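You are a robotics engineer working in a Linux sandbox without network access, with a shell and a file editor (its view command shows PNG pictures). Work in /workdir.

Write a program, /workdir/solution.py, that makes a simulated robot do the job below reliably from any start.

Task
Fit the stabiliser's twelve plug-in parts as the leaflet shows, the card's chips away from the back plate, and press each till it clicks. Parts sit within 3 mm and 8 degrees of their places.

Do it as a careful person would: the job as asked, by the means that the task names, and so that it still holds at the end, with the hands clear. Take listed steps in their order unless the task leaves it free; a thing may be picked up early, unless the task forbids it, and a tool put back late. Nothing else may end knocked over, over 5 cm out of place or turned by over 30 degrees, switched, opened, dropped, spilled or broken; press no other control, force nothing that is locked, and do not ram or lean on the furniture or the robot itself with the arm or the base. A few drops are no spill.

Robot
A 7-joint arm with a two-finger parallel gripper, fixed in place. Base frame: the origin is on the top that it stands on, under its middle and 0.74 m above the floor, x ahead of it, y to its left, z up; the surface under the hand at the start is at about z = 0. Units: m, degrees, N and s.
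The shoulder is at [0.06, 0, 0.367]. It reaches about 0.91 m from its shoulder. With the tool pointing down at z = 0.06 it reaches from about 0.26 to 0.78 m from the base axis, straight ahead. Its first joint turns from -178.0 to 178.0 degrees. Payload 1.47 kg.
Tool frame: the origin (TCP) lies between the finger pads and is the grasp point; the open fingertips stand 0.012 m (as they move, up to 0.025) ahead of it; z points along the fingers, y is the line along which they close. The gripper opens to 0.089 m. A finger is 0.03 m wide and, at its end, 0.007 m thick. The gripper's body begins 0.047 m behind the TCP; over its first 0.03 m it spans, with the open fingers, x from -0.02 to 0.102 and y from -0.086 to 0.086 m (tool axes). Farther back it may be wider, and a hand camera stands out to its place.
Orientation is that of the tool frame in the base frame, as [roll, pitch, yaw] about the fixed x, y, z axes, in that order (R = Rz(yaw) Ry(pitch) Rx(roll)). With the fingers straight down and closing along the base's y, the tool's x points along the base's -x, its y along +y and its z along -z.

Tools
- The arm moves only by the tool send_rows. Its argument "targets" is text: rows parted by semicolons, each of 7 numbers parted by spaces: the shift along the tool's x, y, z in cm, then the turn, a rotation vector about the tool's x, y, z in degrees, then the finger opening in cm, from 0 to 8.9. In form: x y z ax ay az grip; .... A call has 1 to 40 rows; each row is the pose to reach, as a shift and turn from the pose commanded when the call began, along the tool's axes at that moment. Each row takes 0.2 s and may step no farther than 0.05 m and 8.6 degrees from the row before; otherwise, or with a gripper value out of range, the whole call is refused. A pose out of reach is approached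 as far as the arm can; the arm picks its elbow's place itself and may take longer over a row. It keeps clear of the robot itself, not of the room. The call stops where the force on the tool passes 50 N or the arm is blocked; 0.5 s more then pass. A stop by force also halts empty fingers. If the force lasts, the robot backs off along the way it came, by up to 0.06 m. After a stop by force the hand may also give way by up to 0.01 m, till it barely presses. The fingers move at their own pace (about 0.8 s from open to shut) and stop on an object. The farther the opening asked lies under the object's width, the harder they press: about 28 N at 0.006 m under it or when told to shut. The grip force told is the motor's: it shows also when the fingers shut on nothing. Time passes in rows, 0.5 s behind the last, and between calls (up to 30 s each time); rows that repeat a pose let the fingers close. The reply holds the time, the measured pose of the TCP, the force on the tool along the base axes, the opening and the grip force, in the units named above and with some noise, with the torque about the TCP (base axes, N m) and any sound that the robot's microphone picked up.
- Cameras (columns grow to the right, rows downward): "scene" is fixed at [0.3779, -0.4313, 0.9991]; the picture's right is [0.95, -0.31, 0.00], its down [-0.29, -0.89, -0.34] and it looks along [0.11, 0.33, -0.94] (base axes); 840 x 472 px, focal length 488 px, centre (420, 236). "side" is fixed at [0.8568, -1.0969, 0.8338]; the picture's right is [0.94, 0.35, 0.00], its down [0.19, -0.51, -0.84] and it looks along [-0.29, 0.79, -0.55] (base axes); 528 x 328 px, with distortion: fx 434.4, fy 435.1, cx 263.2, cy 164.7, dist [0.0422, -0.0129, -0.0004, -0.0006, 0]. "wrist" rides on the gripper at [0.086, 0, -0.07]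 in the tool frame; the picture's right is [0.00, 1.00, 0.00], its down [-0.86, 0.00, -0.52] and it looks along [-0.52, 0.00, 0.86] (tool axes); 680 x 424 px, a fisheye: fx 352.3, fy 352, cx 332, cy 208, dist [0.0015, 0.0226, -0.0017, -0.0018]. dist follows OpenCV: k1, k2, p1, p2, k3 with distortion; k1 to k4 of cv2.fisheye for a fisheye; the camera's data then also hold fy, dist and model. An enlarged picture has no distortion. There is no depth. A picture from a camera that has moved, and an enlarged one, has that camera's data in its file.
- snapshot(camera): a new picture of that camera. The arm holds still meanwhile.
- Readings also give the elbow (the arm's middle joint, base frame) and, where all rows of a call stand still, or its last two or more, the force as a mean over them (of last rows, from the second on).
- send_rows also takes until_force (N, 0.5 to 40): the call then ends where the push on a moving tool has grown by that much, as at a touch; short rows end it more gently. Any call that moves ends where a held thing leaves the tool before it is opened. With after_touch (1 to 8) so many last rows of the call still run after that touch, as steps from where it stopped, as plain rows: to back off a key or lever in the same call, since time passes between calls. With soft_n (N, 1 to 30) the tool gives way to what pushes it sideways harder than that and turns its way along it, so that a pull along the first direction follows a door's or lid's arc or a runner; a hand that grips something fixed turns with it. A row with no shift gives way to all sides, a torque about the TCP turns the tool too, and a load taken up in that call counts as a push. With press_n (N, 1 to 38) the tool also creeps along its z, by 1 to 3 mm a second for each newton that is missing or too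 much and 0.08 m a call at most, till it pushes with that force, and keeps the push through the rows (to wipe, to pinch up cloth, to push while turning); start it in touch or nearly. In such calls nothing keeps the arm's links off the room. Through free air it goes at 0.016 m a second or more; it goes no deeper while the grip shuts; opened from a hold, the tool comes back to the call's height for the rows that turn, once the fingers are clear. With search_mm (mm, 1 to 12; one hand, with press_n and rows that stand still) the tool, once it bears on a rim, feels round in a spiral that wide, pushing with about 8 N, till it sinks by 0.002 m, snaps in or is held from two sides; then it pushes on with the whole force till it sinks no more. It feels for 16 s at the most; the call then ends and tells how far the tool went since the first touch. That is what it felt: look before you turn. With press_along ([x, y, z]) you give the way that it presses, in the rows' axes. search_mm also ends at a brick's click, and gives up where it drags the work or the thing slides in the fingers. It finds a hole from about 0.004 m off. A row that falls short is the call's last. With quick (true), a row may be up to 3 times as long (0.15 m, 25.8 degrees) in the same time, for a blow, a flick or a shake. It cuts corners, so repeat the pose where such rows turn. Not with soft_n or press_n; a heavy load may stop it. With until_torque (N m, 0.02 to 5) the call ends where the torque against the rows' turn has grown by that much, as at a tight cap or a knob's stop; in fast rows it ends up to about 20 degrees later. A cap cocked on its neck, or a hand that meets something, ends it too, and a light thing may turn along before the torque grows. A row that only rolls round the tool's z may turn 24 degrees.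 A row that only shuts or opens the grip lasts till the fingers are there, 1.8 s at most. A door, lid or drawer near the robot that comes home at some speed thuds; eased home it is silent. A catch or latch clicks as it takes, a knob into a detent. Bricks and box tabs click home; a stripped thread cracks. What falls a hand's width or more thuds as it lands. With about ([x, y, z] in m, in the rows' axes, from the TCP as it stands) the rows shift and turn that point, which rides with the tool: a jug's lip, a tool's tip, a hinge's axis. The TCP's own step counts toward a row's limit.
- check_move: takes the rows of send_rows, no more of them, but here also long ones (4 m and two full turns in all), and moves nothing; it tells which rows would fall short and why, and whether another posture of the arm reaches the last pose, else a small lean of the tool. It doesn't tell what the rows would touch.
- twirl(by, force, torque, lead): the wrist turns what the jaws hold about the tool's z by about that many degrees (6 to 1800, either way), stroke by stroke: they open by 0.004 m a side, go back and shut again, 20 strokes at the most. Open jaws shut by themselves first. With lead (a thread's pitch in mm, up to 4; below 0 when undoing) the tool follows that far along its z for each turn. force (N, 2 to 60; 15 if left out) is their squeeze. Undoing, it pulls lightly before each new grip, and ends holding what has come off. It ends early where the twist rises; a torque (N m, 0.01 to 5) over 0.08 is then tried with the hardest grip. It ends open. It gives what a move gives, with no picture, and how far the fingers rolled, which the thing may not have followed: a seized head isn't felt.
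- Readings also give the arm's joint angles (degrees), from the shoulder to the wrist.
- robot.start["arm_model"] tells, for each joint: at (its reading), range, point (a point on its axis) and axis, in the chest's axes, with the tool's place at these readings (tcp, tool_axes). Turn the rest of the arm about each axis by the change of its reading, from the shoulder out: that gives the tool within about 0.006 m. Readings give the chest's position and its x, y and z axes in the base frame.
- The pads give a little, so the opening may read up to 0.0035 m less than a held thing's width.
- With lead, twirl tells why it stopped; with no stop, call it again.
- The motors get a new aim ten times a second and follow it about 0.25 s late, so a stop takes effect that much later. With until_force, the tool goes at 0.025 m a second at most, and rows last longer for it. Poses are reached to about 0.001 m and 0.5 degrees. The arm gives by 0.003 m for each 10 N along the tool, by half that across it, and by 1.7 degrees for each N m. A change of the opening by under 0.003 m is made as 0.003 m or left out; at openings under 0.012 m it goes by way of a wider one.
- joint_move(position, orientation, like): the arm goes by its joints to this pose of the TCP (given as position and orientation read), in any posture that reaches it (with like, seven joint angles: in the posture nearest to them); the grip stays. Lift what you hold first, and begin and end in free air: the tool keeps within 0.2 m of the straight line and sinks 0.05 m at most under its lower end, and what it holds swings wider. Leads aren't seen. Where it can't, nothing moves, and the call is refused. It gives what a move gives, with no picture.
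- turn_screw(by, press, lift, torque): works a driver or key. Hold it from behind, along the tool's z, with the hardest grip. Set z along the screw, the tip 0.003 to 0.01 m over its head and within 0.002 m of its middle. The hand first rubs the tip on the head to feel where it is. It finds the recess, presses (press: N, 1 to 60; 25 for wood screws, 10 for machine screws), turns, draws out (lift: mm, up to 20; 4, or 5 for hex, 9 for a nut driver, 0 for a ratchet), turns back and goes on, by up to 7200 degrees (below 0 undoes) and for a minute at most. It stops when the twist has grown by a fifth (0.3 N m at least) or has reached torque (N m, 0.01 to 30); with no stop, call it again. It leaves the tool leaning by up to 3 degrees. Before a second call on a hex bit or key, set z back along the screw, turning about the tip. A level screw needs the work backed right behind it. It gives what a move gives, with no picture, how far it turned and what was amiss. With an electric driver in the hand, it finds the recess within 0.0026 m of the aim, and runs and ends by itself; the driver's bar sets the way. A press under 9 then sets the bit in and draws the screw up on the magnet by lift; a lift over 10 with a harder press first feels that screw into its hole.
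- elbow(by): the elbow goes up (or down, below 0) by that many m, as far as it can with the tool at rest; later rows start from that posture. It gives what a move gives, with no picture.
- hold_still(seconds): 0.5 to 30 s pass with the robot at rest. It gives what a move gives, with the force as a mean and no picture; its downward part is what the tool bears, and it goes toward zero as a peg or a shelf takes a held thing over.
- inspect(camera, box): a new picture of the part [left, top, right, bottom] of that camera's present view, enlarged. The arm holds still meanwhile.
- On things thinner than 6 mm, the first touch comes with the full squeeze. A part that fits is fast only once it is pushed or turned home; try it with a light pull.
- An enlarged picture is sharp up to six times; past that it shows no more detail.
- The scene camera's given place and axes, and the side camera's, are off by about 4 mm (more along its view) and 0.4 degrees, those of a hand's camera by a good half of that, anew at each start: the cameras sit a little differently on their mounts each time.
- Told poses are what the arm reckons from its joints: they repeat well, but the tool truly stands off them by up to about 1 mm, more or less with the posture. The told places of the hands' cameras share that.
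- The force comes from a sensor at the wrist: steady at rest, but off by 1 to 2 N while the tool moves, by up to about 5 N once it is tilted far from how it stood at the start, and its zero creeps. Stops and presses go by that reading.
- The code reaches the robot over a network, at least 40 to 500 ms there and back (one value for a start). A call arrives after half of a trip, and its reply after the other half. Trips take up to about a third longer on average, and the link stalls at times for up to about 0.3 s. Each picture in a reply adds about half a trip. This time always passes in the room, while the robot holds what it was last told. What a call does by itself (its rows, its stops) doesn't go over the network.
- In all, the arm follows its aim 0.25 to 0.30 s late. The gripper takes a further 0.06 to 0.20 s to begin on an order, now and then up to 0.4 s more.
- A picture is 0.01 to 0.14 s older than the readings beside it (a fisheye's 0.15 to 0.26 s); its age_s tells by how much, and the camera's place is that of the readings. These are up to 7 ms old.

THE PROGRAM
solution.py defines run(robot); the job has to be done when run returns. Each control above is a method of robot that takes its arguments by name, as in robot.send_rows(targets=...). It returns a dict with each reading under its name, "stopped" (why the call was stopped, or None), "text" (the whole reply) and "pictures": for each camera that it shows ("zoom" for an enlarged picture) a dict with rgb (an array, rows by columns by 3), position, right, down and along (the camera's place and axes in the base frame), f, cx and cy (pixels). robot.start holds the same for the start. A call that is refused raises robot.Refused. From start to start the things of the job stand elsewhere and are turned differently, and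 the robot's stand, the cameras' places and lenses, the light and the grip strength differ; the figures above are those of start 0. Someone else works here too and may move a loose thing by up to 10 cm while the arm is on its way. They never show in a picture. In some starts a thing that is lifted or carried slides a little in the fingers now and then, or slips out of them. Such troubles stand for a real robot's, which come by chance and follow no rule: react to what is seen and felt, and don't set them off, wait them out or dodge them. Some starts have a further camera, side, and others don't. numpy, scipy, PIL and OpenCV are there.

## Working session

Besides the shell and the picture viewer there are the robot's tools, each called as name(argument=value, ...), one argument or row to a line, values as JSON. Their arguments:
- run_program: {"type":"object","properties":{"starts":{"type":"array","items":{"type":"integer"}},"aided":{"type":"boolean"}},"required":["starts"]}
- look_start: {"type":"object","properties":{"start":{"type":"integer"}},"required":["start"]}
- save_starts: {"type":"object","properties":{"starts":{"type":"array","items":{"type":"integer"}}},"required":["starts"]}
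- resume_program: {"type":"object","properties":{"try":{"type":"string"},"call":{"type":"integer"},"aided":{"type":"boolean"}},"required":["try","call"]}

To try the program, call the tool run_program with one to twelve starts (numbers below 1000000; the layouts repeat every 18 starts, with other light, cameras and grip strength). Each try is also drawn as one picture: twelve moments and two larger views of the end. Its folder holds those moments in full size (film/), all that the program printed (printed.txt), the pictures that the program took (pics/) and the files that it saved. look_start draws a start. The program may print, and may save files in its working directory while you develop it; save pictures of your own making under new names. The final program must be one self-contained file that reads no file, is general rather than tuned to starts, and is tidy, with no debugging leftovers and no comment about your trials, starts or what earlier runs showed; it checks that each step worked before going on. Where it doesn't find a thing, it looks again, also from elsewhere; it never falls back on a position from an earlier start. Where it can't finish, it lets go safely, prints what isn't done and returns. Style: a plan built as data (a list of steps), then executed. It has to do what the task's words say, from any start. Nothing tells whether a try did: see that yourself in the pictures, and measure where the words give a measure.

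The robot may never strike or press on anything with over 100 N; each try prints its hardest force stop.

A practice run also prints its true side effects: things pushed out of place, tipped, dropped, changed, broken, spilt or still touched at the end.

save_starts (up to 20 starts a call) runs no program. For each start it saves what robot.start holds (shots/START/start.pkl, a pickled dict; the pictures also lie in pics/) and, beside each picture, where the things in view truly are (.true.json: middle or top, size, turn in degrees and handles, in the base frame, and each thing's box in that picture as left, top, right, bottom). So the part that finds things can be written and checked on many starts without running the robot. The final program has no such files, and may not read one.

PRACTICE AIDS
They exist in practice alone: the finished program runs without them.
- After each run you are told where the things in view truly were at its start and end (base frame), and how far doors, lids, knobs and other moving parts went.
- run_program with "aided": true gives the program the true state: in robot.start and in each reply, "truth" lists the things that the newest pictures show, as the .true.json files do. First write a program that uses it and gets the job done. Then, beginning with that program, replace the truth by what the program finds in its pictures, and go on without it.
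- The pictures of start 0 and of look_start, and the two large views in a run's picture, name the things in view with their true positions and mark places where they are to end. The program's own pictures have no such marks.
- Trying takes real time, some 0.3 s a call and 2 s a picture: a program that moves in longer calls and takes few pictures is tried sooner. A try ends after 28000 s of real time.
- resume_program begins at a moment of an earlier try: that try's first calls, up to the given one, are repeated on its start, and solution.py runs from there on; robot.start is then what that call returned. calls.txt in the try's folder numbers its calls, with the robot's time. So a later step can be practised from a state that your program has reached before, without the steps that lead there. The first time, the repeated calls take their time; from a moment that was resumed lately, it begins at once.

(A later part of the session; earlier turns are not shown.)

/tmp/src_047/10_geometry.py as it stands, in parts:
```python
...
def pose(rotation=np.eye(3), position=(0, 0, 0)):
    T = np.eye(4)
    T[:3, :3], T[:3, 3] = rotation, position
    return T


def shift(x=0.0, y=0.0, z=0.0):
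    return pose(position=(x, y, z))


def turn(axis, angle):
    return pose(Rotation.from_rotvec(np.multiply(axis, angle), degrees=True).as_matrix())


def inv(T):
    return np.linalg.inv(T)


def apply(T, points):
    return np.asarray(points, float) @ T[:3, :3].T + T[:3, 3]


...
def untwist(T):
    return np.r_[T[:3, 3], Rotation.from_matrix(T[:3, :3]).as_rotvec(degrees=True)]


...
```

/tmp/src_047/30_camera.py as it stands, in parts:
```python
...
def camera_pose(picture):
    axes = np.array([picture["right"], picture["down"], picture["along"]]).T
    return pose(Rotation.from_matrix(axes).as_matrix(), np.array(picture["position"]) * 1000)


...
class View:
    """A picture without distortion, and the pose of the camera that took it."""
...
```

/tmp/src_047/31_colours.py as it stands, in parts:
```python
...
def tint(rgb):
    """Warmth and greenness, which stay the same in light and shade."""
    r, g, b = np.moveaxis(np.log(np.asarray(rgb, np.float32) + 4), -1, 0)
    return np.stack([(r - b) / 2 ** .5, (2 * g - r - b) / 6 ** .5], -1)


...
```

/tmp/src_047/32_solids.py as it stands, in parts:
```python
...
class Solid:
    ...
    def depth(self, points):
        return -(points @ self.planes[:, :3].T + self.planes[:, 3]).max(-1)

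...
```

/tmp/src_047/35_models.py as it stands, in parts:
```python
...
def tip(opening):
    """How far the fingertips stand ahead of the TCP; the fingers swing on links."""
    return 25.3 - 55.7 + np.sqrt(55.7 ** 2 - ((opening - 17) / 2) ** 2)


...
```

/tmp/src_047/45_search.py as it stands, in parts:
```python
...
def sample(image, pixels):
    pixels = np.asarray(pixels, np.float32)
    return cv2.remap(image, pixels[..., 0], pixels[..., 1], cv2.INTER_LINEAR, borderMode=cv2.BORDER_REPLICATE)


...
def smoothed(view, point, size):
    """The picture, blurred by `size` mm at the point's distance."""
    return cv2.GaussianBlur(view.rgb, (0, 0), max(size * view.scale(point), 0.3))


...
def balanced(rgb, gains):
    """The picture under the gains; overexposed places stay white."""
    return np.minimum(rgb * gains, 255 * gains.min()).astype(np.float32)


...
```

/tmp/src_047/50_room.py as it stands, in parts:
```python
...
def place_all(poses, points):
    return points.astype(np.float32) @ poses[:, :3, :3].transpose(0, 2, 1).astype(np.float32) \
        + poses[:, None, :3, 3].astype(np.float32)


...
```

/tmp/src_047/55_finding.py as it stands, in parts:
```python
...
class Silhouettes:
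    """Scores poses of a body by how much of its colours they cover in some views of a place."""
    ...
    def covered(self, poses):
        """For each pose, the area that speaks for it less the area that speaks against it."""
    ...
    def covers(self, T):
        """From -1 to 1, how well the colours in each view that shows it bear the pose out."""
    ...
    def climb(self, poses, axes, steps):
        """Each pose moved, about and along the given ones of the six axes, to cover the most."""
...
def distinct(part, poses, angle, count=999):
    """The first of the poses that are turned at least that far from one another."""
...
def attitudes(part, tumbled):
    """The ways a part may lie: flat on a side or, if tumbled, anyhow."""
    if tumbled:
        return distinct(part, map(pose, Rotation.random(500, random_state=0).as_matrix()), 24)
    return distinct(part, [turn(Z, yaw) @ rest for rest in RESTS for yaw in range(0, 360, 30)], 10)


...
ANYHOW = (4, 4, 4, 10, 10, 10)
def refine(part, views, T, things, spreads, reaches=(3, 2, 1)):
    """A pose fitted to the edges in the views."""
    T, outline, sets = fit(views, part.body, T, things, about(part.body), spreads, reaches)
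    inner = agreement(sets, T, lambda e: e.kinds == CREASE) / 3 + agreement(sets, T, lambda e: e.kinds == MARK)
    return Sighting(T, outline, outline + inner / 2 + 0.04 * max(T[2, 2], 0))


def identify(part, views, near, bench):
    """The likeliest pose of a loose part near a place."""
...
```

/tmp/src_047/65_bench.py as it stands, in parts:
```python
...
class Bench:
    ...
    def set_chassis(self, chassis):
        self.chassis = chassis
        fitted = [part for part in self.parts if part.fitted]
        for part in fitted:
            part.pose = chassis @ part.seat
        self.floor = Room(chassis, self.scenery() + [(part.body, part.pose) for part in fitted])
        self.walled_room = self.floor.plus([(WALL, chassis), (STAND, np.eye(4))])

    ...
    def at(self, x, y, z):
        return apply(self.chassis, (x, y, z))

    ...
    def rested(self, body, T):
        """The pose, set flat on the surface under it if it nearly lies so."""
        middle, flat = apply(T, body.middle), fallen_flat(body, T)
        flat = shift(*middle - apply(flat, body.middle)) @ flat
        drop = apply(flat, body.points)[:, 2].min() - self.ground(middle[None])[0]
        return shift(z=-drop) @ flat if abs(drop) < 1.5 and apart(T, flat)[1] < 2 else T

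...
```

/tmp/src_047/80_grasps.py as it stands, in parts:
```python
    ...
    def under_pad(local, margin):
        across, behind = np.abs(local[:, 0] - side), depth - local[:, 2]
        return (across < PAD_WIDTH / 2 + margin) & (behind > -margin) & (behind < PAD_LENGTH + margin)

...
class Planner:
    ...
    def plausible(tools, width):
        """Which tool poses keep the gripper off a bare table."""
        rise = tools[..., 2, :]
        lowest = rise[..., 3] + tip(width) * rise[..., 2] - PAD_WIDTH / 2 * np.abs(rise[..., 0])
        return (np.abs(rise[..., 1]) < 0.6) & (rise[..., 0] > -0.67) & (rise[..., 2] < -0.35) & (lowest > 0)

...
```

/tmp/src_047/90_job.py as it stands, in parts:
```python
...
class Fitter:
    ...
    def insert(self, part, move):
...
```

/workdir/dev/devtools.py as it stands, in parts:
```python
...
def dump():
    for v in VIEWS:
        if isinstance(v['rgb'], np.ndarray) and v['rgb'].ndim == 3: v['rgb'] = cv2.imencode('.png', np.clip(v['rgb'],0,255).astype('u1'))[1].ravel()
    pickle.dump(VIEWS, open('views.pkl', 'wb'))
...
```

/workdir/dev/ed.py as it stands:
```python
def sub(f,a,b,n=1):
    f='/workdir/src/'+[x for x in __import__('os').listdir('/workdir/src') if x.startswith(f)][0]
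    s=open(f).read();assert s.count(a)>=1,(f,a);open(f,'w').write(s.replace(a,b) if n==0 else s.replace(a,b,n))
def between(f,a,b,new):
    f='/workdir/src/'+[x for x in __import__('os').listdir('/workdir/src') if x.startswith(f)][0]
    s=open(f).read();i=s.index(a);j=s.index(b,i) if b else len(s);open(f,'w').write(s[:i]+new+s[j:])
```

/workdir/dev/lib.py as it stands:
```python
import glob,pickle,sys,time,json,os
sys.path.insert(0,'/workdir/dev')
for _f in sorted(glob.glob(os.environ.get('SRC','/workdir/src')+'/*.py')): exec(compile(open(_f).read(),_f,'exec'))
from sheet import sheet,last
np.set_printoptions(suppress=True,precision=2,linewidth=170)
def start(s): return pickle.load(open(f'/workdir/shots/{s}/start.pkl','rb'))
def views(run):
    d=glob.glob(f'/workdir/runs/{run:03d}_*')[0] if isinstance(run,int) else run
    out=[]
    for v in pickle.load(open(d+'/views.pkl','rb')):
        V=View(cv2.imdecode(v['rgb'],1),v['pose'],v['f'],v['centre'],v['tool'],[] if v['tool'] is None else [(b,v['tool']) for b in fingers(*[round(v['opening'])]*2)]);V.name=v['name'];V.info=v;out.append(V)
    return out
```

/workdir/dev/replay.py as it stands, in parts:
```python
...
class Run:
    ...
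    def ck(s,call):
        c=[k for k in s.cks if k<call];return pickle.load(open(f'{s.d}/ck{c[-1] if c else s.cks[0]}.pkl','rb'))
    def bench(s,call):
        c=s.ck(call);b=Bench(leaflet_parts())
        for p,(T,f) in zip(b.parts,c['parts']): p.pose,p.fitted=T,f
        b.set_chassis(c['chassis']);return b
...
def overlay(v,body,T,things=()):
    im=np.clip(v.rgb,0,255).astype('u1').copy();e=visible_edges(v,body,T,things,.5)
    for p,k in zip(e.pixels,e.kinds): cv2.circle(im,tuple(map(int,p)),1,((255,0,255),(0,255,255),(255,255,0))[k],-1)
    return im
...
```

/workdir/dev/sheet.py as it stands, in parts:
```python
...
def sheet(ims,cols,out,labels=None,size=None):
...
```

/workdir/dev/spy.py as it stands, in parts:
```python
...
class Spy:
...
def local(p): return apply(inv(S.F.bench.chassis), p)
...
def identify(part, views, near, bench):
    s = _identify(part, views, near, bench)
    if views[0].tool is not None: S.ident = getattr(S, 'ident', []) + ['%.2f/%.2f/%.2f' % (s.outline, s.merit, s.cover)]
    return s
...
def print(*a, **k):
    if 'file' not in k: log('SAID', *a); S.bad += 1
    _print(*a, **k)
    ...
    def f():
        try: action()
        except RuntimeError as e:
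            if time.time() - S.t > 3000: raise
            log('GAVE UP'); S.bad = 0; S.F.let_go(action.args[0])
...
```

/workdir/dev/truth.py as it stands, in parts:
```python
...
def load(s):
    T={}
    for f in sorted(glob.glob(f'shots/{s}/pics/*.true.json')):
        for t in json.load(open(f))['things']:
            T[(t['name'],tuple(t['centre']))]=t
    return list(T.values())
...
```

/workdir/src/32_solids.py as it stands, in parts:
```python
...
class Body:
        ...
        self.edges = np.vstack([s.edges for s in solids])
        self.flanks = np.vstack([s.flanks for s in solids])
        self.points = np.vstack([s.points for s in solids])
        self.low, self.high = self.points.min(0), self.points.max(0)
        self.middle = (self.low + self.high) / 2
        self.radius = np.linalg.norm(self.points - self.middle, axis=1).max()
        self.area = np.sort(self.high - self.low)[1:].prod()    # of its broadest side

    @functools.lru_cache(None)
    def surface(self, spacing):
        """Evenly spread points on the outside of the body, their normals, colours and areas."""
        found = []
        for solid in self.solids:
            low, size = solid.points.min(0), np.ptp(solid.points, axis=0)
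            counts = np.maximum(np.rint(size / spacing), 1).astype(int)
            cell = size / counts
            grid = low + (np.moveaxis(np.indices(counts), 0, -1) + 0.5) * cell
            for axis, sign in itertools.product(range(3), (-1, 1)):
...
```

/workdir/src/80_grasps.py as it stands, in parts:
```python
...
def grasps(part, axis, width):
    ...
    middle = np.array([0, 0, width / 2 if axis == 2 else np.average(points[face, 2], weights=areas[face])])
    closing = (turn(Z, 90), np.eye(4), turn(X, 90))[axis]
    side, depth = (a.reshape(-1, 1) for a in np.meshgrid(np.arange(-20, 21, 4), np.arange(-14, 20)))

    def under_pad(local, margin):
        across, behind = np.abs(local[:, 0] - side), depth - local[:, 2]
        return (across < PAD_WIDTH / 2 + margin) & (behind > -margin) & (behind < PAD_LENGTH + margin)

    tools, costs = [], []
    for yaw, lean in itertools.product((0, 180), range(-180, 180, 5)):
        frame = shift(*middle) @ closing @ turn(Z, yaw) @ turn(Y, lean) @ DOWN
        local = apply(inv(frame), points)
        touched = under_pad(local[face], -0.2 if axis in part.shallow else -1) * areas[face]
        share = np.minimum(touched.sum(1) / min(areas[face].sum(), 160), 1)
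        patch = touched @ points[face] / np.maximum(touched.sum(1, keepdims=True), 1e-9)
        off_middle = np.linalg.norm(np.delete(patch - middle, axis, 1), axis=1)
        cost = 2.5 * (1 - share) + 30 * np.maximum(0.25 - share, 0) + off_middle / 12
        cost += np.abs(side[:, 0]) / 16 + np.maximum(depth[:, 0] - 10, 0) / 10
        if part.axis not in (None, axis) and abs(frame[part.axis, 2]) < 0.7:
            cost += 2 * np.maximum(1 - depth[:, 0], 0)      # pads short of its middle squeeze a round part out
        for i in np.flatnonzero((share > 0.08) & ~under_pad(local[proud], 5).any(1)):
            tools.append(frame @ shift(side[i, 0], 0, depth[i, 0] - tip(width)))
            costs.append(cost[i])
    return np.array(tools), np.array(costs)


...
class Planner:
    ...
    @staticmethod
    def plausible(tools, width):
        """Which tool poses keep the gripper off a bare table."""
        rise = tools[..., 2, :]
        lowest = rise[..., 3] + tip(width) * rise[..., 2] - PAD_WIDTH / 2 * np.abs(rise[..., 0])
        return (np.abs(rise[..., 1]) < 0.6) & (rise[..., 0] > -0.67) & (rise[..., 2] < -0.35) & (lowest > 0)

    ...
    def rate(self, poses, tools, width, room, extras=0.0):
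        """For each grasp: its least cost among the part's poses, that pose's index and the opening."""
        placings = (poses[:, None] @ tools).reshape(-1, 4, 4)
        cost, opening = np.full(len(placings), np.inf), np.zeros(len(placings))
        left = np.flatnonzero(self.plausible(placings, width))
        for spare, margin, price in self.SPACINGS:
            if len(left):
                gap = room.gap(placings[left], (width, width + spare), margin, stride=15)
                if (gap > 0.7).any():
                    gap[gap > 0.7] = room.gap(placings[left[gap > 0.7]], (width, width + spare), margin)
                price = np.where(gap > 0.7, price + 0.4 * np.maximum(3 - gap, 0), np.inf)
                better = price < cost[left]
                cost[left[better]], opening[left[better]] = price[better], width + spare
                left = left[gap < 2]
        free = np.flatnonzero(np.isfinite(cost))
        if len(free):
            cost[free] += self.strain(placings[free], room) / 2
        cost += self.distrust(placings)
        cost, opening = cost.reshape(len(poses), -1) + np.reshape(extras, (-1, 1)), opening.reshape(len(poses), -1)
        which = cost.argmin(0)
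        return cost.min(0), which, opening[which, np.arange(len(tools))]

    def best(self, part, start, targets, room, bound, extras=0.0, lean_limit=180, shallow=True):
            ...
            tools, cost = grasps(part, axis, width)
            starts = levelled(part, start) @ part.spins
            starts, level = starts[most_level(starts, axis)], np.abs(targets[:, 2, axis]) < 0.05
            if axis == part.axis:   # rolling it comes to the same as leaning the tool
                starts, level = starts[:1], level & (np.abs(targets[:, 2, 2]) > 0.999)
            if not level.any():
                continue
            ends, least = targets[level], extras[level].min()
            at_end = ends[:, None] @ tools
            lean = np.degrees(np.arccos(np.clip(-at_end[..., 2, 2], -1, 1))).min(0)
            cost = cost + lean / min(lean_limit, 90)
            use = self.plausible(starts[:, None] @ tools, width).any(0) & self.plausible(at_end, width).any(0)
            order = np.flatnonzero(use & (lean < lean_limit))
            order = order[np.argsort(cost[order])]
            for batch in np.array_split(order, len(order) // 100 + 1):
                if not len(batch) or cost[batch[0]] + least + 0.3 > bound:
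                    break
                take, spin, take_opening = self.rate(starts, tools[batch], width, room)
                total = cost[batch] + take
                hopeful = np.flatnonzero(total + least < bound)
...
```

```bash
cd /workdir; python3 - <<'E'
import sys
sys.path.insert(0,'/workdir/dev')
from ed import *
sub('80','''@functools.lru_cache(None)
def grasps(''','''@functools.lru_cache(3)
def grasps(''')
sub('80','''    tools, costs = [], []
    for yaw, lean in itertools.product((0, 180), range(-180, 180, 5)):''','''    offsets = np.array([shift(x, 0, z - tip(width)) for x, z in zip(side[:, 0], depth[:, 0])])
    tools, costs = [], []
    for yaw, lean in itertools.product((0, 180), range(-180, 180, 5)):''')
sub('80','''        for i in np.flatnonzero((share > 0.08) & ~under_pad(local[proud], 5).any(1)):
            tools.append(frame @ shift(side[i, 0], 0, depth[i, 0] - tip(width)))
            costs.append(cost[i])
    return np.array(tools), np.array(costs)
''','''        holds = (share > 0.08) & ~under_pad(local[proud], 5).any(1)
        tools.append(frame @ offsets[holds])
        costs.append(cost[holds])
    return np.concatenate(tools), np.concatenate(costs)
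''')
sub('80','''    def plausible(tools, width):
        """Which tool poses keep the gripper off a bare table."""
        rise = tools[..., 2, :]
''','''    def plausible(rise, width):
        """Which tool poses, given by their z rows, keep the gripper off a bare table."""
''')
sub('80','''self.plausible(placings, width)''','''self.plausible(placings[:, 2], width)''')
sub('80','''            at_end = ends[:, None] @ tools
            lean = np.degrees(np.arccos(np.clip(-at_end[..., 2, 2], -1, 1))).min(0)
''','''            at_start, at_end = (np.unique(poses[:, 2].round(9), axis=0) @ tools for poses in (starts, ends))
            lean = np.degrees(np.arccos(np.clip(-at_end[..., 2], -1, 1))).min(1)
''')
sub('80','''self.plausible(starts[:, None] @ tools, width).any(0) & self.plausible(at_end, width).any(0)''','''self.plausible(at_start, width).any(1) & self.plausible(at_end, width).any(1)''')
E
cd dev; timeout 550 python3 -u m1.py | cut -c1-150
```

```text
(84, 86)
44 blue relay ('upright', np.float64(10.074)) (134, 173) 4.2
70 blue relay ('seat', np.float64(0.206)) (176, 184) 0.5
101 orange relay ('seat', np.float64(0.333)) (183, 192) 0.5
129 black relay ('upright', np.float64(10.625)) (184, 184) 0.8
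153 black relay ('seat', np.float64(0.206)) (187, 187) 0.5
182 rear fuse ('seat', np.float64(4.88)) (187, 187) 0.6
208 front fuse ('seat', np.float64(5.371)) (189, 189) 0.9
235 fuse cover ('seat', np.float64(1.545)) (180, 213) 1.3
271 control card ('seat', np.float64(1.317)) (175, 181) 0.7
320 control card ('seat', np.float64(10.309)) (175, 175) 0.8
360 green link block ('upright', np.float64(9.039)) (183, 183) 0.4
386 green link block ('seat', np.float64(0.161)) (181, 191) 0.4
418 grey link block ('upright', np.float64(9.95)) (181, 181) 0.4
434 grey link block ('upright', np.float64(9.932)) (181, 181) 0.4
469 grey link block ('seat', np.float64(0.109)) (189, 189) 0.3
500 trimmer cap ('seat', np.float64(2.834)) (179, 241) 2.3
531 heat sink ('lying', np.float64(14.996)) (178, 228) 4.4
559 heat sink ('upright', np.float64(6.206)) (178, 238) 0.5
579 heat sink ('seat', np.float64(0.995)) (203, 203) 0.5
612 pilot lamp ('seat', np.float64(1.279)) (199, 247) 0.8
[('blue relay', 0, 50204), ('blue relay', 1, 46052), ('blue relay', 2, 40123), ('orange relay', 0, 50204), ('orange relay', 1, 46052), ('orange relay'
CacheInfo(hits=2100, misses=34, maxsize=None, currsize=34) [1270, 724] CacheInfo(hits=91, misses=93, maxsize=None, currsize=93)
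```

```bash
cd /workdir; cat dev/pics.py; cat dev/sheet.py; ls runs/048_start223/pics | tail -4; awk '{print $1,$2,$4}' runs/048_start223/calls.txt | tail -420 | awk '{printf "%s ", ($3=="inspect"? $1":I" : $3=="joint_move"? "J": $3=="hold_still"?"h":".")}' | fold -w 200
```

```text
"""pics.py RUN call call ... : sheet of the pictures taken at those calls"""
import sys,glob,cv2,re
sys.path.insert(0,'/workdir/dev')
from sheet import sheet
def files(run):
    d=sorted(glob.glob(f'/workdir/runs/{run}*'))[0]
    calls=[int(l.split()[0]) for l in open(d+'/spy.txt') if ' inspect ' in l]
    F=sorted(glob.glob(d+'/pics/*_zoom.png'),key=lambda f:int(re.findall(r'(\d+)_zoom',f)[0]))
    return dict(zip(calls,F[len(F)-len(calls):] if len(F)>len(calls) else F))
if __name__=='__main__':
    M=files(sys.argv[1]);C=[int(c) for c in sys.argv[2:]]
    if len(C)==2 and C[1]<0: C=[c for c in M if C[0]<=c<=-C[1]]
    sheet([cv2.imread(M[c])[...,::-1] for c in C],min(len(C),4),'/workdir/dev/out.png',C,(380,340))
import pickle,sys,numpy as np,cv2,glob
def last(): return sorted(glob.glob('/workdir/runs/*'))[-1]
def sheet(ims,cols,out,labels=None,size=None):
    if size is None: size=(max(i.shape[1] for i in ims),max(i.shape[0] for i in ims))
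    T=[]
    for k,i in enumerate(ims):
        s=min(size[0]/i.shape[1],size[1]/i.shape[0])
        if s!=1: i=cv2.resize(i,None,fx=s,fy=s,interpolation=cv2.INTER_AREA if s<1 else cv2.INTER_CUBIC)
        t=np.zeros((size[1],size[0],3),np.uint8);t[:i.shape[0],:i.shape[1]]=i[:size[1],:size[0]]
        if labels: cv2.putText(t,str(labels[k]),(4,16),0,.55,(255,255,0),1,cv2.LINE_AA)
        T.append(t)
    while len(T)%cols: T.append(T[0]*0)
    cv2.imwrite(out,np.vstack([np.hstack(T[i:i+cols]) for i in range(0,len(T),cols)])[...,::-1])
991_zoom.json
991_zoom.png
994_zoom.json
994_zoom.png
h 729:I . h 732:I . J h 736:I . h 739:I . . J h 744:I 745:I 746:I 747:I 748:I 749:I . h 752:I . h 755:I . h 758:I . h 761:I . h 764:I . h 767:I . h 770:I . h 773:I . h 776:I . h 779:I . . J h 784:I . 
. h 788:I . . J h 793:I . . J h 798:I 799:I 800:I 801:I 802:I 803:I . h 806:I . J h 810:I . h 813:I . h 816:I . . h 820:I . h 823:I . h 826:I . h 829:I . J h 833:I . . h 837:I . h 840:I . h 843:I . h 
846:I . h 849:I . h 852:I . h 855:I . . . . . . . . . h 866:I 867:I . . . . . . . . . . h . . . . . . . . . . h 890:I . h 893:I . h 896:I . . . . . . h 904:I . h 907:I . h 910:I 911:I 912:I 913:I 914:
I 915:I . h 918:I . J h 922:I . J h 926:I . h 929:I . . J h 934:I 935:I 936:I 937:I 938:I 939:I . h 942:I 943:I 944:I 945:I 946:I 947:I . h 950:I . h 953:I . h 956:I . h 959:I . h 962:I . h 965:I . h 
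968:I . h 971:I . h 974:I . . . . . J h 982:I 983:I 984:I 985:I 986:I 987:I . h 990:I . J h 994:I . J h 998:I . h 1001:I . . J h 1006:I 1007:I 1008:I 1009:I 1010:I 1011:I . h 1014:I . h 1017:I . J h 1
021:I . . . . . . . . . . J h . . . . . h 1040:I 1041:I 1042:I 1043:I 1044:I 1045:I . h 1048:I . h 1051:I . . . J h 1057:I . . . . . . . . . . . . J . h 1073:I 1074:I . . . . . . . . . h 1085:I . . h 
1089:I . h 1092:I . . h 1096:I . . . . . . . h . . . . h 1110:I . h 1113:I . . . . J . h 1121:I . . . . . . . h 1130:I 1131:I . . . . . . . . . h 1142:I . h 1145:I . h 
```

```bash
cd /workdir; cat > dev/pics2.py <<'E'
"""pics2.py RUN c0 c1 [wrist] : sheet of pictures of a clean run"""
import sys,glob,cv2,re
sys.path.insert(0,'/workdir/dev')
from sheet import sheet
d=sorted(glob.glob(f'/workdir/runs/{sys.argv[1]}*'))[0]
calls=[int(l.split()[0]) for l in open(d+'/calls.txt') if l.strip().endswith('inspect')]
F=sorted(glob.glob(d+'/pics/*_zoom.png'),key=lambda f:int(re.findall(r'(\d+)_zoom',f)[0]))
M=dict(zip(calls,F));print(len(calls),len(F))
C=[c for c in M if int(sys.argv[2])<=c<=int(sys.argv[3])]
I={c:cv2.imread(M[c])[...,::-1] for c in C}
if len(sys.argv)>4: C=[c for c in C if I[c].shape[0]==680 or I[c].shape[1]==680]
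n=min(len(C),8)
sheet([I[c] for c in C],n,'/workdir/dev/out.png',C,(1600//max(n,4),)*2)
E
python3 dev/pics2.py 048_start223 660 1100 w
```

```text
279 279
```

View /workdir/dev/out.png

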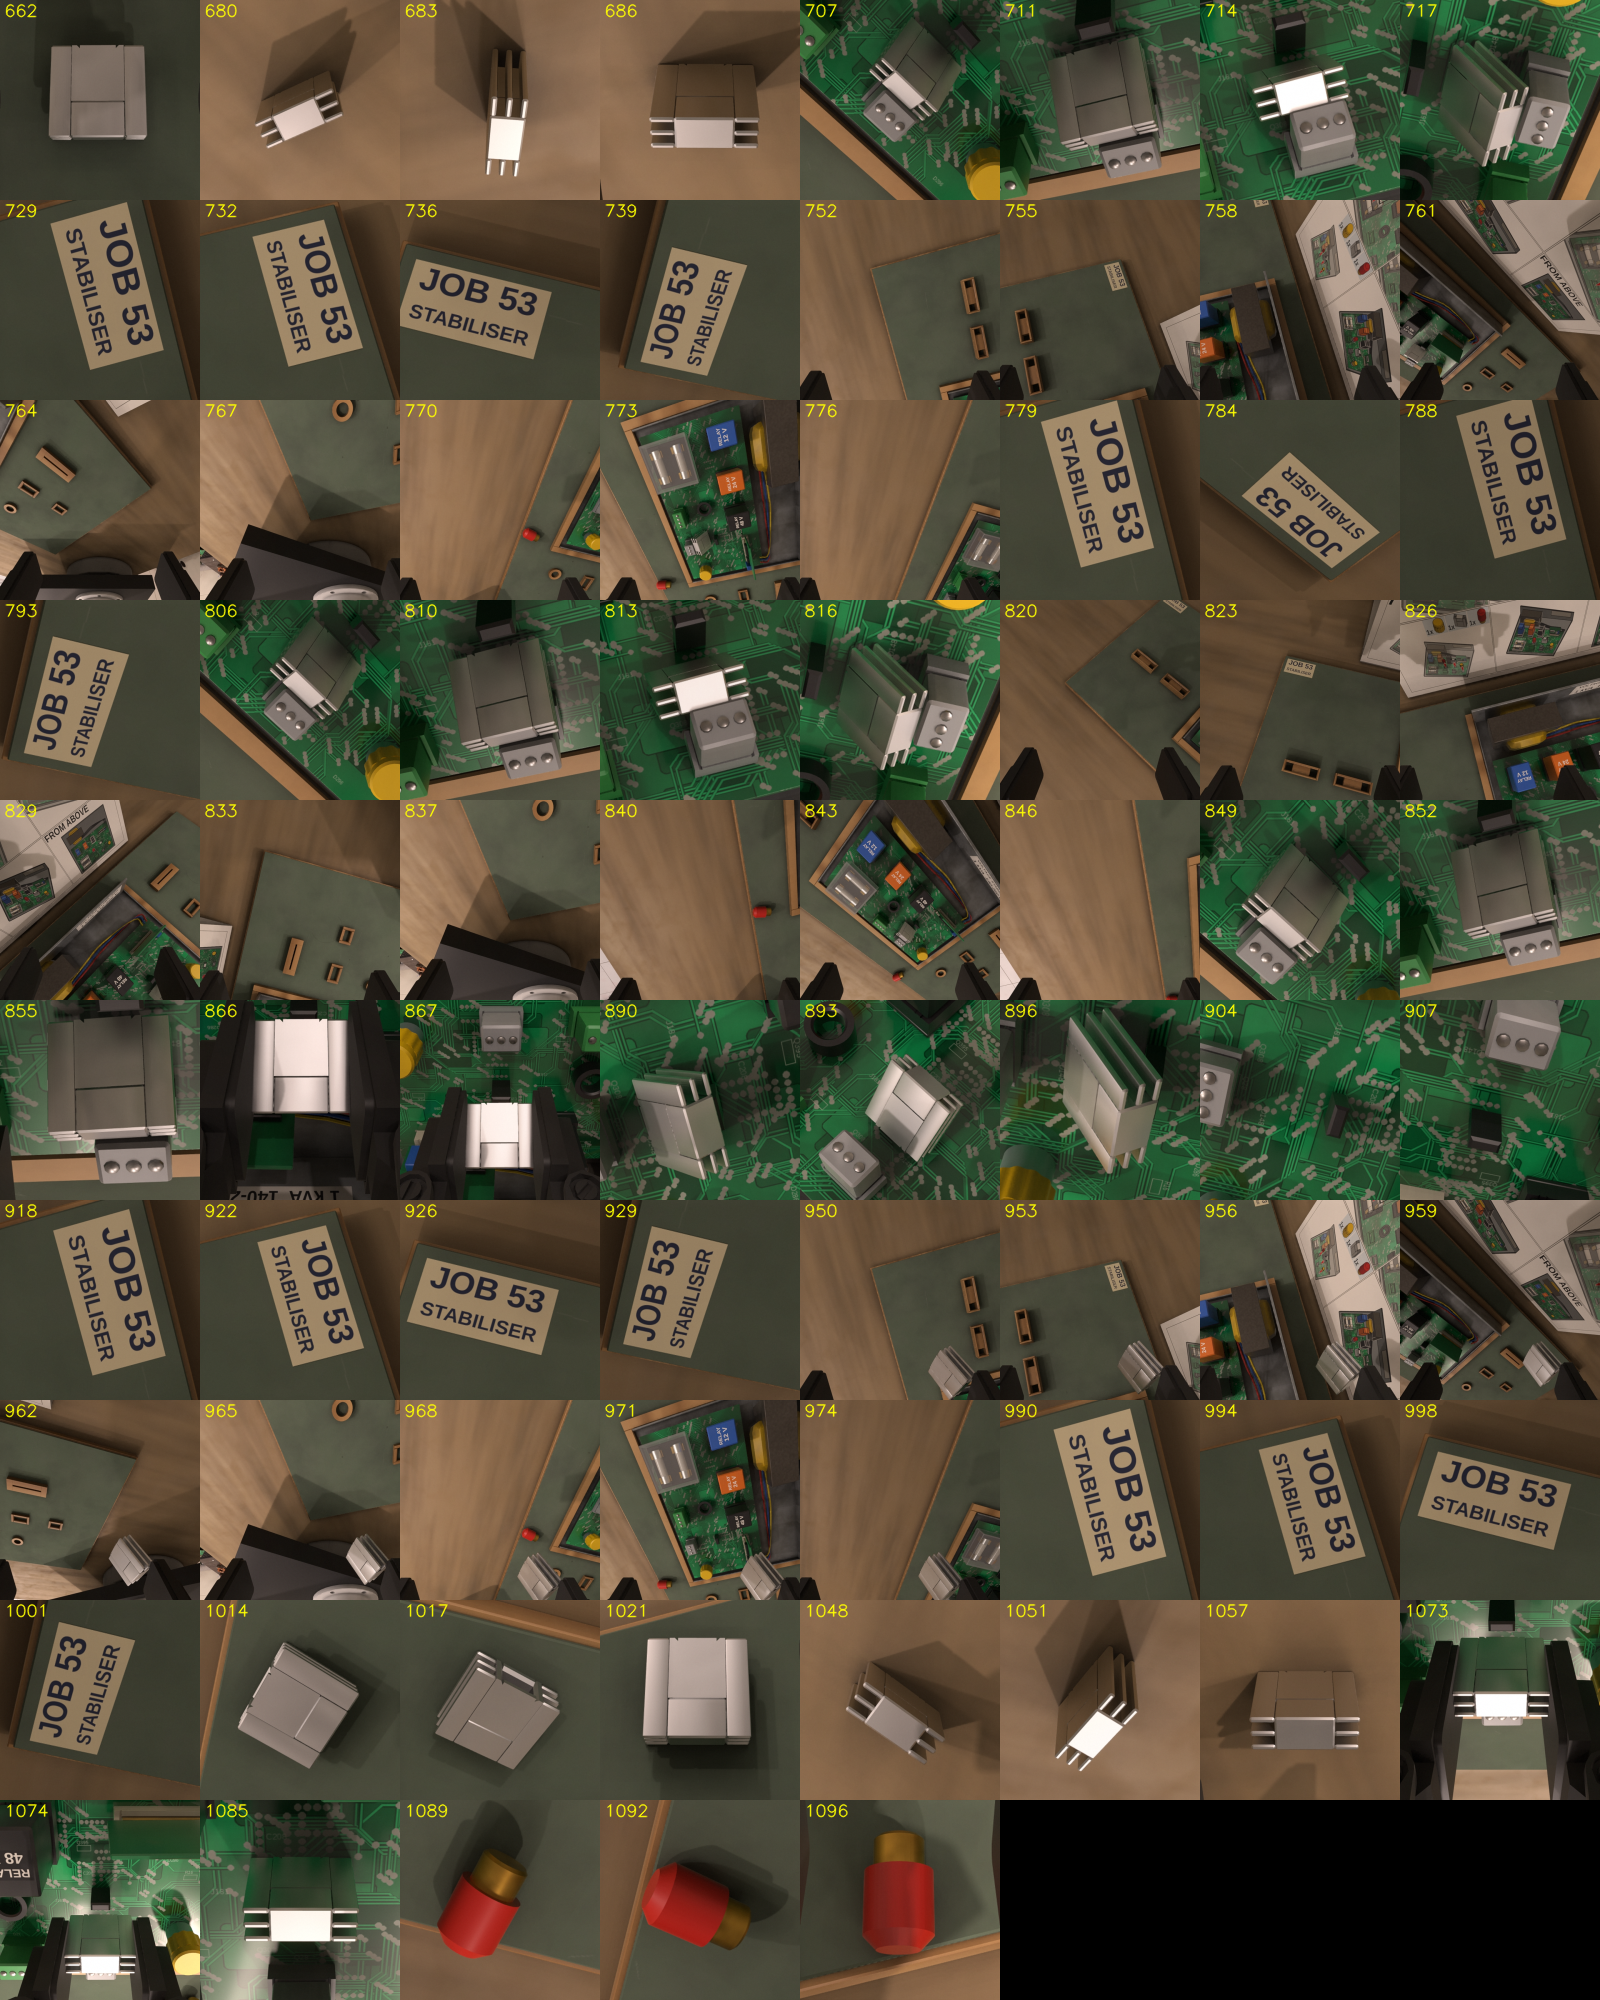

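```bash
cd /workdir; cat > dev/s4.py <<'E'
"""replay of a clean run with the checkpoint of a spied run of the same start"""
from replay import *
np.set_printoptions(suppress=True,precision=1,linewidth=200)
class Clean(Run):
    def __init__(s,run,spied):
        Run.__init__(s,spied)
        d=sorted(glob.glob(f'/workdir/runs/{run}*'))[0]
        calls=[int(l.split()[0]) for l in open(d+'/calls.txt') if l.strip().endswith('inspect')]
        F=sorted(glob.glob(d+'/pics/*_zoom.png'),key=lambda f:int(re.findall(r'(\d+)_zoom',f)[0]))
        s.P=dict(zip(calls,F))
    def view(s,call):
        c=s.ck(99);f=s.P[call];j=json.load(open(f[:-3]+'json'));im=cv2.imread(f)[...,::-1];cam='wrist' if 680 in im.shape else 'scene'
        told=camera_pose(j);v=View(balanced(im,c['gains'][cam]),told@c['err'][cam],j['f'],np.array([j['cx'],j['cy']]))
        if cam=='wrist': v.tool=told@inv(c['told'])
        return v
    def bench_for(s,name):
        b=s.bench(9999)
        k=[p.name for p in b.parts].index(name)
        for i,p in enumerate(b.parts):
            p.fitted=i<k
            if i>=k: p.pose=None
        b.set_chassis(b.chassis);return b,b.parts[k]
if __name__=='__main__':
    R=Clean('048_start223','049_start223');ims=[];tags=[]
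    for C,near in (([707,711,714,717],(42,-55,35)),([806,810,813,816],(42,-55,35)),([849,852],(42,-55,35)),([890,893,896],(42,-32,45))):
        b,p=R.bench_for('heat sink');place=b.at(*near);V=[]
        for n,c in enumerate(C,1):
            V.append(R.view(c));t=time.time()
            s=identify(p,V[-min(n,3):],place,b)
            print(c,'%.2f/%.2f/%.2f'%(s.outline,s.merit,s.cover),np.round(s.covers,2),apply(inv(b.chassis)@s.pose,p.body.middle),((inv(b.chassis)@s.pose)[2,:3]*10).round(),'%.1fs'%(time.time()-t),flush=True)
            if s.outline>.4 and s.cover>-.3: p.pose=b.rested(p.body,s.pose);place=p.place
            ims.append(overlay(V[-1],p.body,s.pose));tags.append(c)
    sheet(ims,5,'/workdir/dev/out.png',tags,(320,320))
E
cd dev; timeout 500 python3 -u s4.py
```

```text
707 0.62/0.98/-0.01 [-0.] [ 38.9 -60.3  36.8] [-10.   0.  -0.] 0.9s
711 0.46/0.79/0.01 [0.  0.1] [ 37.5 -58.3  37.2] [-10.  -0.   0.] 10.0s
714 0.45/0.80/-0.01 [-0.   0.1  0.1] [ 37.2 -60.4  36.8] [-10.   0.  -0.] 13.9s
717 0.43/0.72/-0.06 [ 0.1  0.1 -0.1] [ 37.3 -59.8  36.1] [-10.  -1.   0.] 14.4s
806 0.61/0.99/-0.01 [-0.] [ 38.3 -60.5  37. ] [-10.   0.  -0.] 0.9s
810 0.42/0.80/-0.03 [-0.   0.1] [ 37.5 -60.3  37. ] [-10.  -0.   0.] 9.8s
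813 0.45/0.79/-0.03 [-0.   0.1  0.1] [ 37.2 -60.5  36.9] [-10.  -0.   0.] 14.4s
816 0.37/0.70/-0.04 [ 0.1  0.  -0. ] [ 37.2 -60.4  37.2] [-10.  -0.   0.] 14.0s
849 0.33/0.63/0.15 [0.1] [ 38.  -57.4  37.1] [-10.  -0.  -0.] 1.0s
852 0.40/0.67/0.18 [0.2 0.2] [ 37.1 -56.9  39.1] [-10.   0.  -1.] 9.8s
890 0.41/0.72/0.57 [0.6] [ 39.6 -43.8  42.5] [-10.   0.   0.] 1.1s
893 0.54/1.00/0.36 [0.4 0.7] [ 44.  -44.8  45.4] [-10.   1.   1.] 10.6s
896 0.50/0.82/0.43 [0.6 0.7 0.4] [ 41.  -42.7  36.4] [-10.   1.   1.] 14.9s
```

View /workdir/dev/out.png

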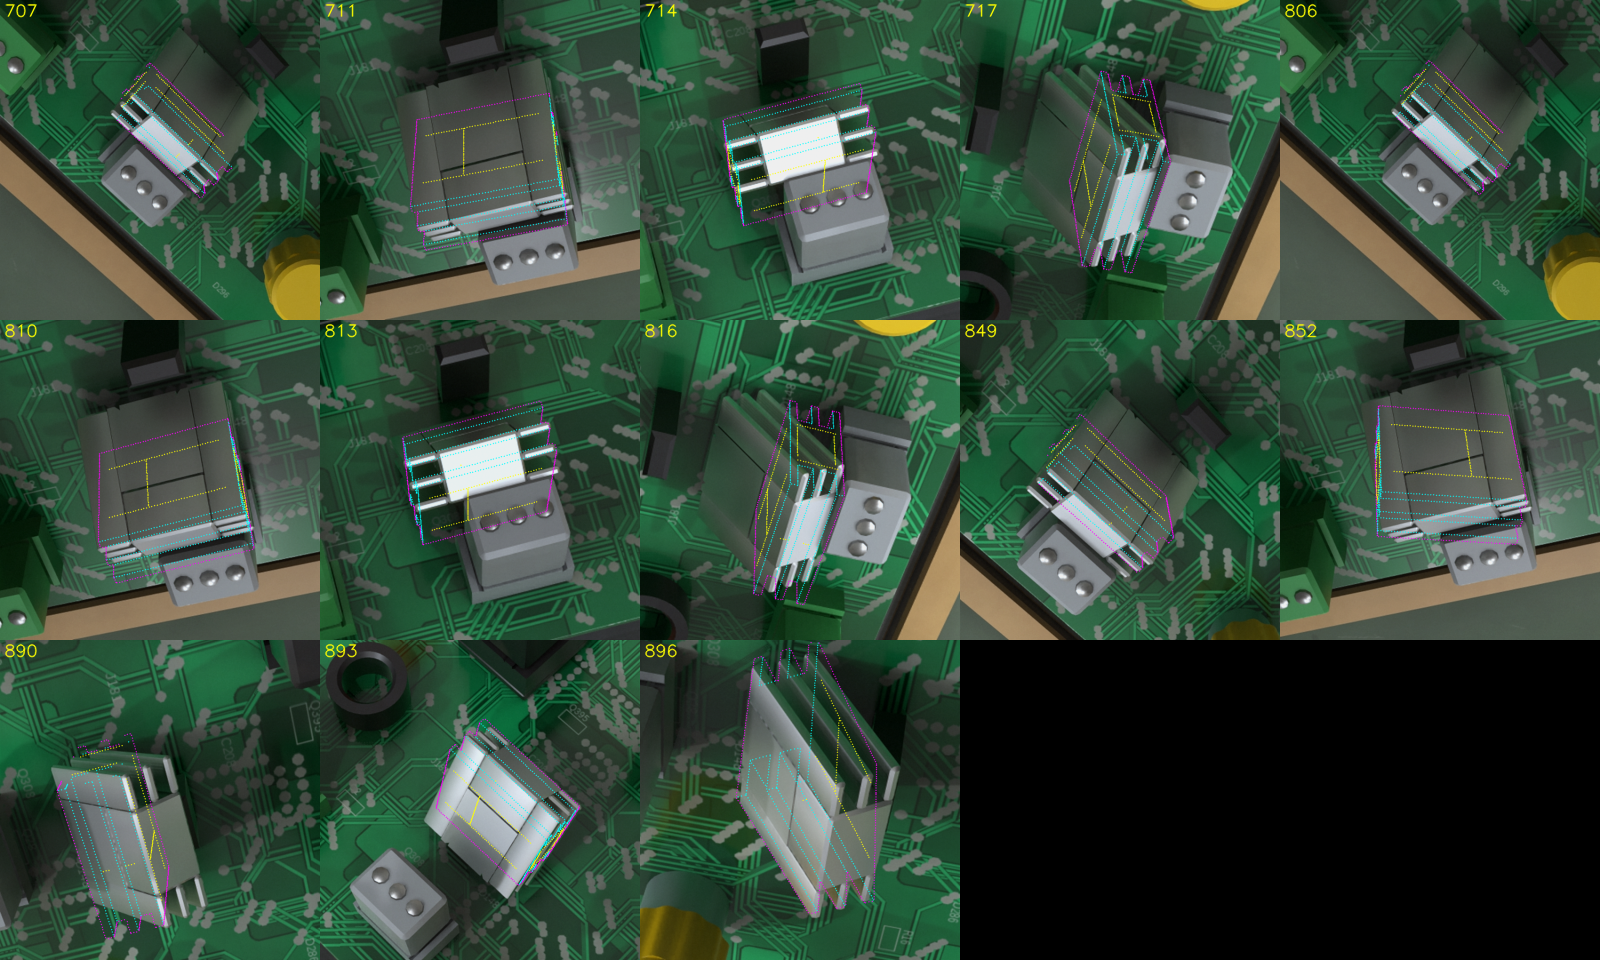

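```bash
cd /workdir/dev; cat > s5.py <<'E'
from s4 import *
R=Clean('048_start223','049_start223');ims=[];tags=[]
b,p=R.bench_for('heat sink')
for c in (707,711,717,849,890,896):
    v=R.view(c);near=b.at(42,-52,36)
    S=Silhouettes(p.body,[v],near,functools.partial(b.in_sight,without=p))
    view,pixels,layers,free=S.sharp[0]
    rgb=sample(smoothed(v,near,0.5),pixels.reshape(121,121,2));t=tint(rgb)
    st=np.linalg.norm(t,axis=-1)
    g=lambda a:cv2.applyColorMap(np.clip(a*255,0,255).astype('u1'),cv2.COLORMAP_JET)[...,::-1]
    ims.append([np.clip(rgb,0,255).astype('u1'),g(layers[0].reshape(121,121)/2+.5),g(st/0.6)]);
sheet([i[k] for k in range(3) for i in ims],6,'out.png',None,(266,266))
E
timeout 300 python3 -u s5.py; cat r2.py
```

```text
"""regression over all logged close-ups: r2.py K N out ; prints only doubtful ones"""
from replay import *
np.set_printoptions(suppress=True,precision=1,linewidth=200)
K,N=int(sys.argv[1]),int(sys.argv[2]);pats=sys.argv[3:];n=bad=0;T=0
for d in sorted(x for p in pats for x in glob.glob(f'/workdir/runs/{p}'))[K::N]:
    if not os.path.exists(d+'/spy.txt') or not glob.glob(d+'/ck*'): continue
    R=Run(os.path.basename(d));cur=None
    for l in open(d+'/log.txt'):
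        m=re.match(r' *(\d+) ([A-Z ]+) real',l)
        if m: cur=m.group(2).lower();c0=int(m.group(1))
        if ' survey' in l or ' sweep' in l: c0=int(l.split()[0])
        if cur and ' study True' in l:
            c1=int(l.split()[0]);g=[np.array(x.split(),float) for x in re.findall(r'\[([-\d. ]*)\]',l)]
            b=R.bench(c1);p=part_of(b,cur);p.pose=None;near=apply(b.chassis,g[0])+(g[2] if len(g)>2 else 0)
            if len(g)>2 and np.linalg.norm(g[2])>30: continue
            C=[c for c in R.M if c0<c<=c1 and 'wrist' in R.lines[c]][:2];V=[R.view(c) for c in C];t=time.time()
            s=identify(p,V,near+[1,-1,0],b);T+=time.time()-t;n+=1;err=apply(s.pose,p.body.middle)-near
            up=s.pose[2,:3]*10;same=np.abs(np.abs(up)-np.abs(g[1])).max()<2.5 and (abs(up[2]-g[1][2])<3)
            if p.axis is not None: same=abs(up[p.axis]-g[1][p.axis])<2.5 or p.axis==0 and abs(up[0]+g[1][0])<2.5
            if np.linalg.norm(err)>3 or not same or s.merit<.88 or s.outline+max(s.cover,0)/2<.55:
                bad+=1;print(os.path.basename(d),C,cur,'%.2f/%.2f/%.2f'%(s.outline,s.merit,s.cover),up.round().astype(int),g[1].astype(int),'err',err,'was',re.findall(r"'([^']*)'",l)[-1],flush=True)
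print('n',n,'doubtful',bad,'time',T/n)
```

View /workdir/dev/out.png

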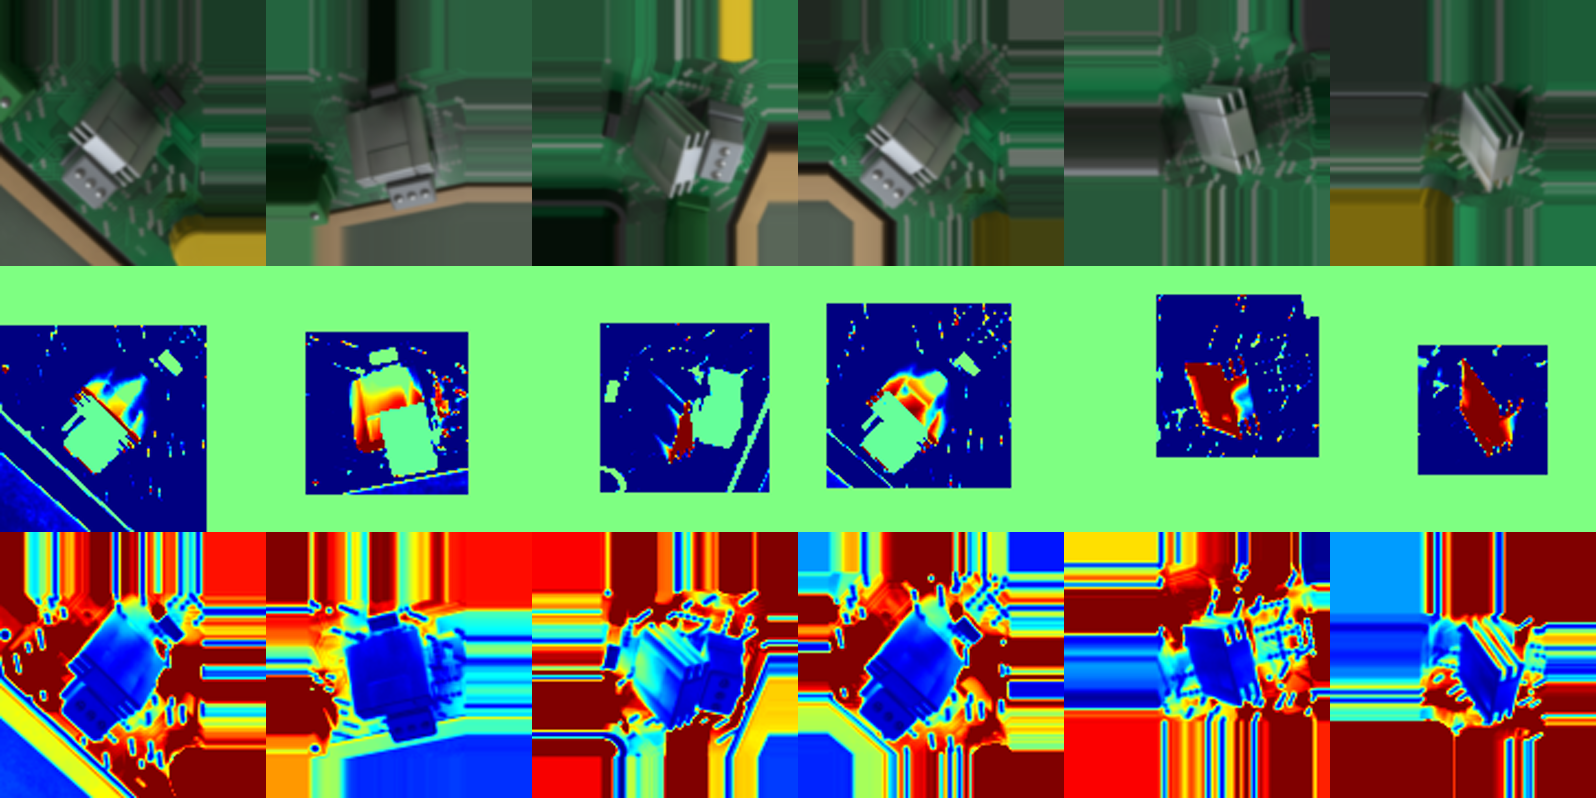

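```bash
cd /workdir/dev; cat > s6.py <<'E'
from s4 import *
R=Clean('048_start223','049_start223');ims=[];tags=[]
for C,near,base in (([707,711,714],(40,-53,37),[turn(X,a) for a in (30,40)]),([890,893,896],(42,-38,45),[turn(Z,y)@turn(X,a)@turn(Y,c) for a in (20,30,40) for y in (-10,0,10) for c in (-10,0,10)])):
    b,p=R.bench_for('heat sink');V=[R.view(c) for c in C];things=functools.partial(b.in_sight,without=p)
    S=Silhouettes(p.body,V,b.at(*near),things)
    found=[]
    for T0 in base:
        for d in ((0,0,0),(0,4,0),(0,-4,0),(0,0,4)) if len(base)<5 else ((0,0,0),):
            T=b.chassis@shift(*np.add(near,d))@T0@shift(*-p.body.middle)
            s=refine(p,V,T,things,ANYHOW,(5,3,2,1));found.append(s)
    s=max(found,key=lambda s:s.merit)
    L=inv(b.chassis)@s.pose
    print(C,'%.2f/%.2f'%(s.outline,s.merit),np.round(S.covers(s.pose),2),S.covered(s.pose[None]),apply(L,p.body.middle),untwist(L)[3:],np.round(sorted([f.merit for f in found])[::-1][:10],2)*100,flush=True)
    pickle.dump(s.pose,open(f'/tmp/true{C[0]}.pkl','wb'))
    w=identify(p,V,b.at(*near),b);print('identify %.2f/%.2f'%(w.outline,w.merit),S.covered(w.pose[None]),apply(inv(b.chassis)@w.pose,p.body.middle))
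    for v,c in zip(V,C): ims.append(overlay(v,p.body,s.pose));tags.append(c)
sheet(ims,6,'out.png',tags,(266,266))
E
timeout 500 python3 -u s6.py
```

```text
[707, 711, 714] 0.59/1.21 [-0.4  0.1  0.1] [-191.7] [ 38.1 -55.2  36.1] [36.4 -0.8  1.5] [121. 120. 120. 113. 101.  97.  86.  81.]
identify 0.45/0.80 [110.9] [ 37.2 -60.4  36.8]
[890, 893, 896] 0.40/0.82 [ 0.3  0.5 -0.2] [107.8] [ 42.3 -40.5  47.7] [17.  -9.7 -1.3] [82. 80. 80. 79. 79. 78. 78. 78. 77. 77.]
identify 0.50/0.81 [522.7] [ 41.  -42.6  36.4]
```

View /workdir/dev/out.png

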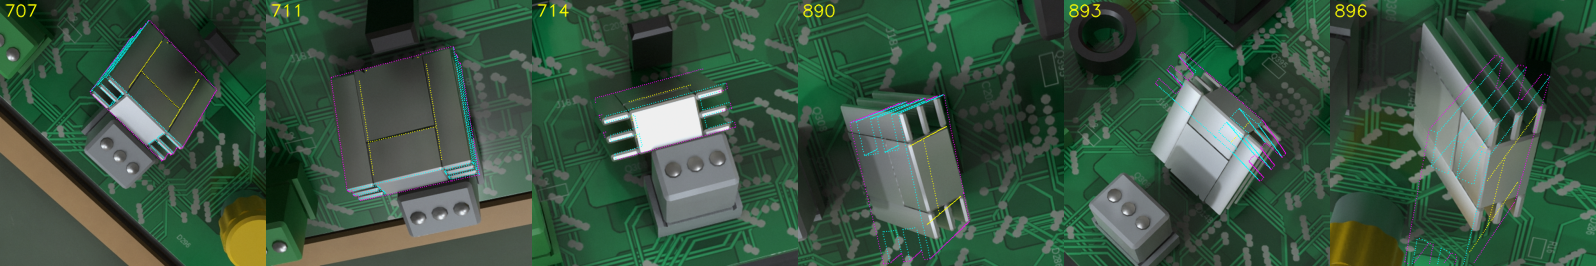

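```bash
cd /workdir/dev; cat > s7.py <<'E'
from s4 import *
R=Clean('048_start223','049_start223');ims=[];tags=[]
for C,near in (([890,893,896],(42,-40,43)),):
    b,p=R.bench_for('heat sink');V=[R.view(c) for c in C];things=functools.partial(b.in_sight,without=p)
    S=Silhouettes(p.body,V,b.at(*near),things)
    A=attitudes(p,True).copy();print(len(A))
    A[:,:3,3]=b.at(*near)-place_all(A,p.body.middle[None])[:,0];t=time.time()
    A=S.climb(A,list(range(6)),(3,3,3,3,2,2,2,1.5,1.5,1,1,1,.6,.6));g=S.covered(A);print(time.time()-t)
    A=distinct(p,A[np.argsort(-g)],15,24);print(S.covered(A))
    found=[refine(p,V,T,things,ANYHOW) for T in A];print(np.array([f.merit for f in found])*100)
    s=max(found,key=lambda s:s.merit)
    L=inv(b.chassis)@s.pose
    print(C,'%.2f/%.2f'%(s.outline,s.merit),np.round(S.covers(s.pose),2),S.covered(s.pose[None]),apply(L,p.body.middle),untwist(L)[3:],flush=True)
    pickle.dump(s.pose,open(f'/tmp/true{C[0]}.pkl','wb'))
    for v,c in zip(V,C): ims.append(overlay(v,p.body,s.pose));tags.append(c)
sheet(ims,3,'out.png',tags,(400,400))
E
timeout 500 python3 -u s7.py
```

```text
182
6.042971134185791
[1035.9 1033.1  993.7  992.   986.3  975.1  958.2  941.2  922.9  907.   885.2  879.1  854.9  847.9  836.3  820.2  819.4  819.2  816.5  813.1  808.8  807.2  804.9  797.9]
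[ 84.7  83.2  87.8  84.4  78.5  82.8  72.4  77.   71.1  78.4  73.7 123.4  73.8  69.7  83.4  74.4  75.3  66.7  71.4  67.8  76.8  73.3  86.5  77.3]
[890, 893, 896] 0.63/1.23 [0.3 0.7 0.2] [796.3] [ 41.7 -43.4  35.9] [  -2.   -54.6 -171.2]
```

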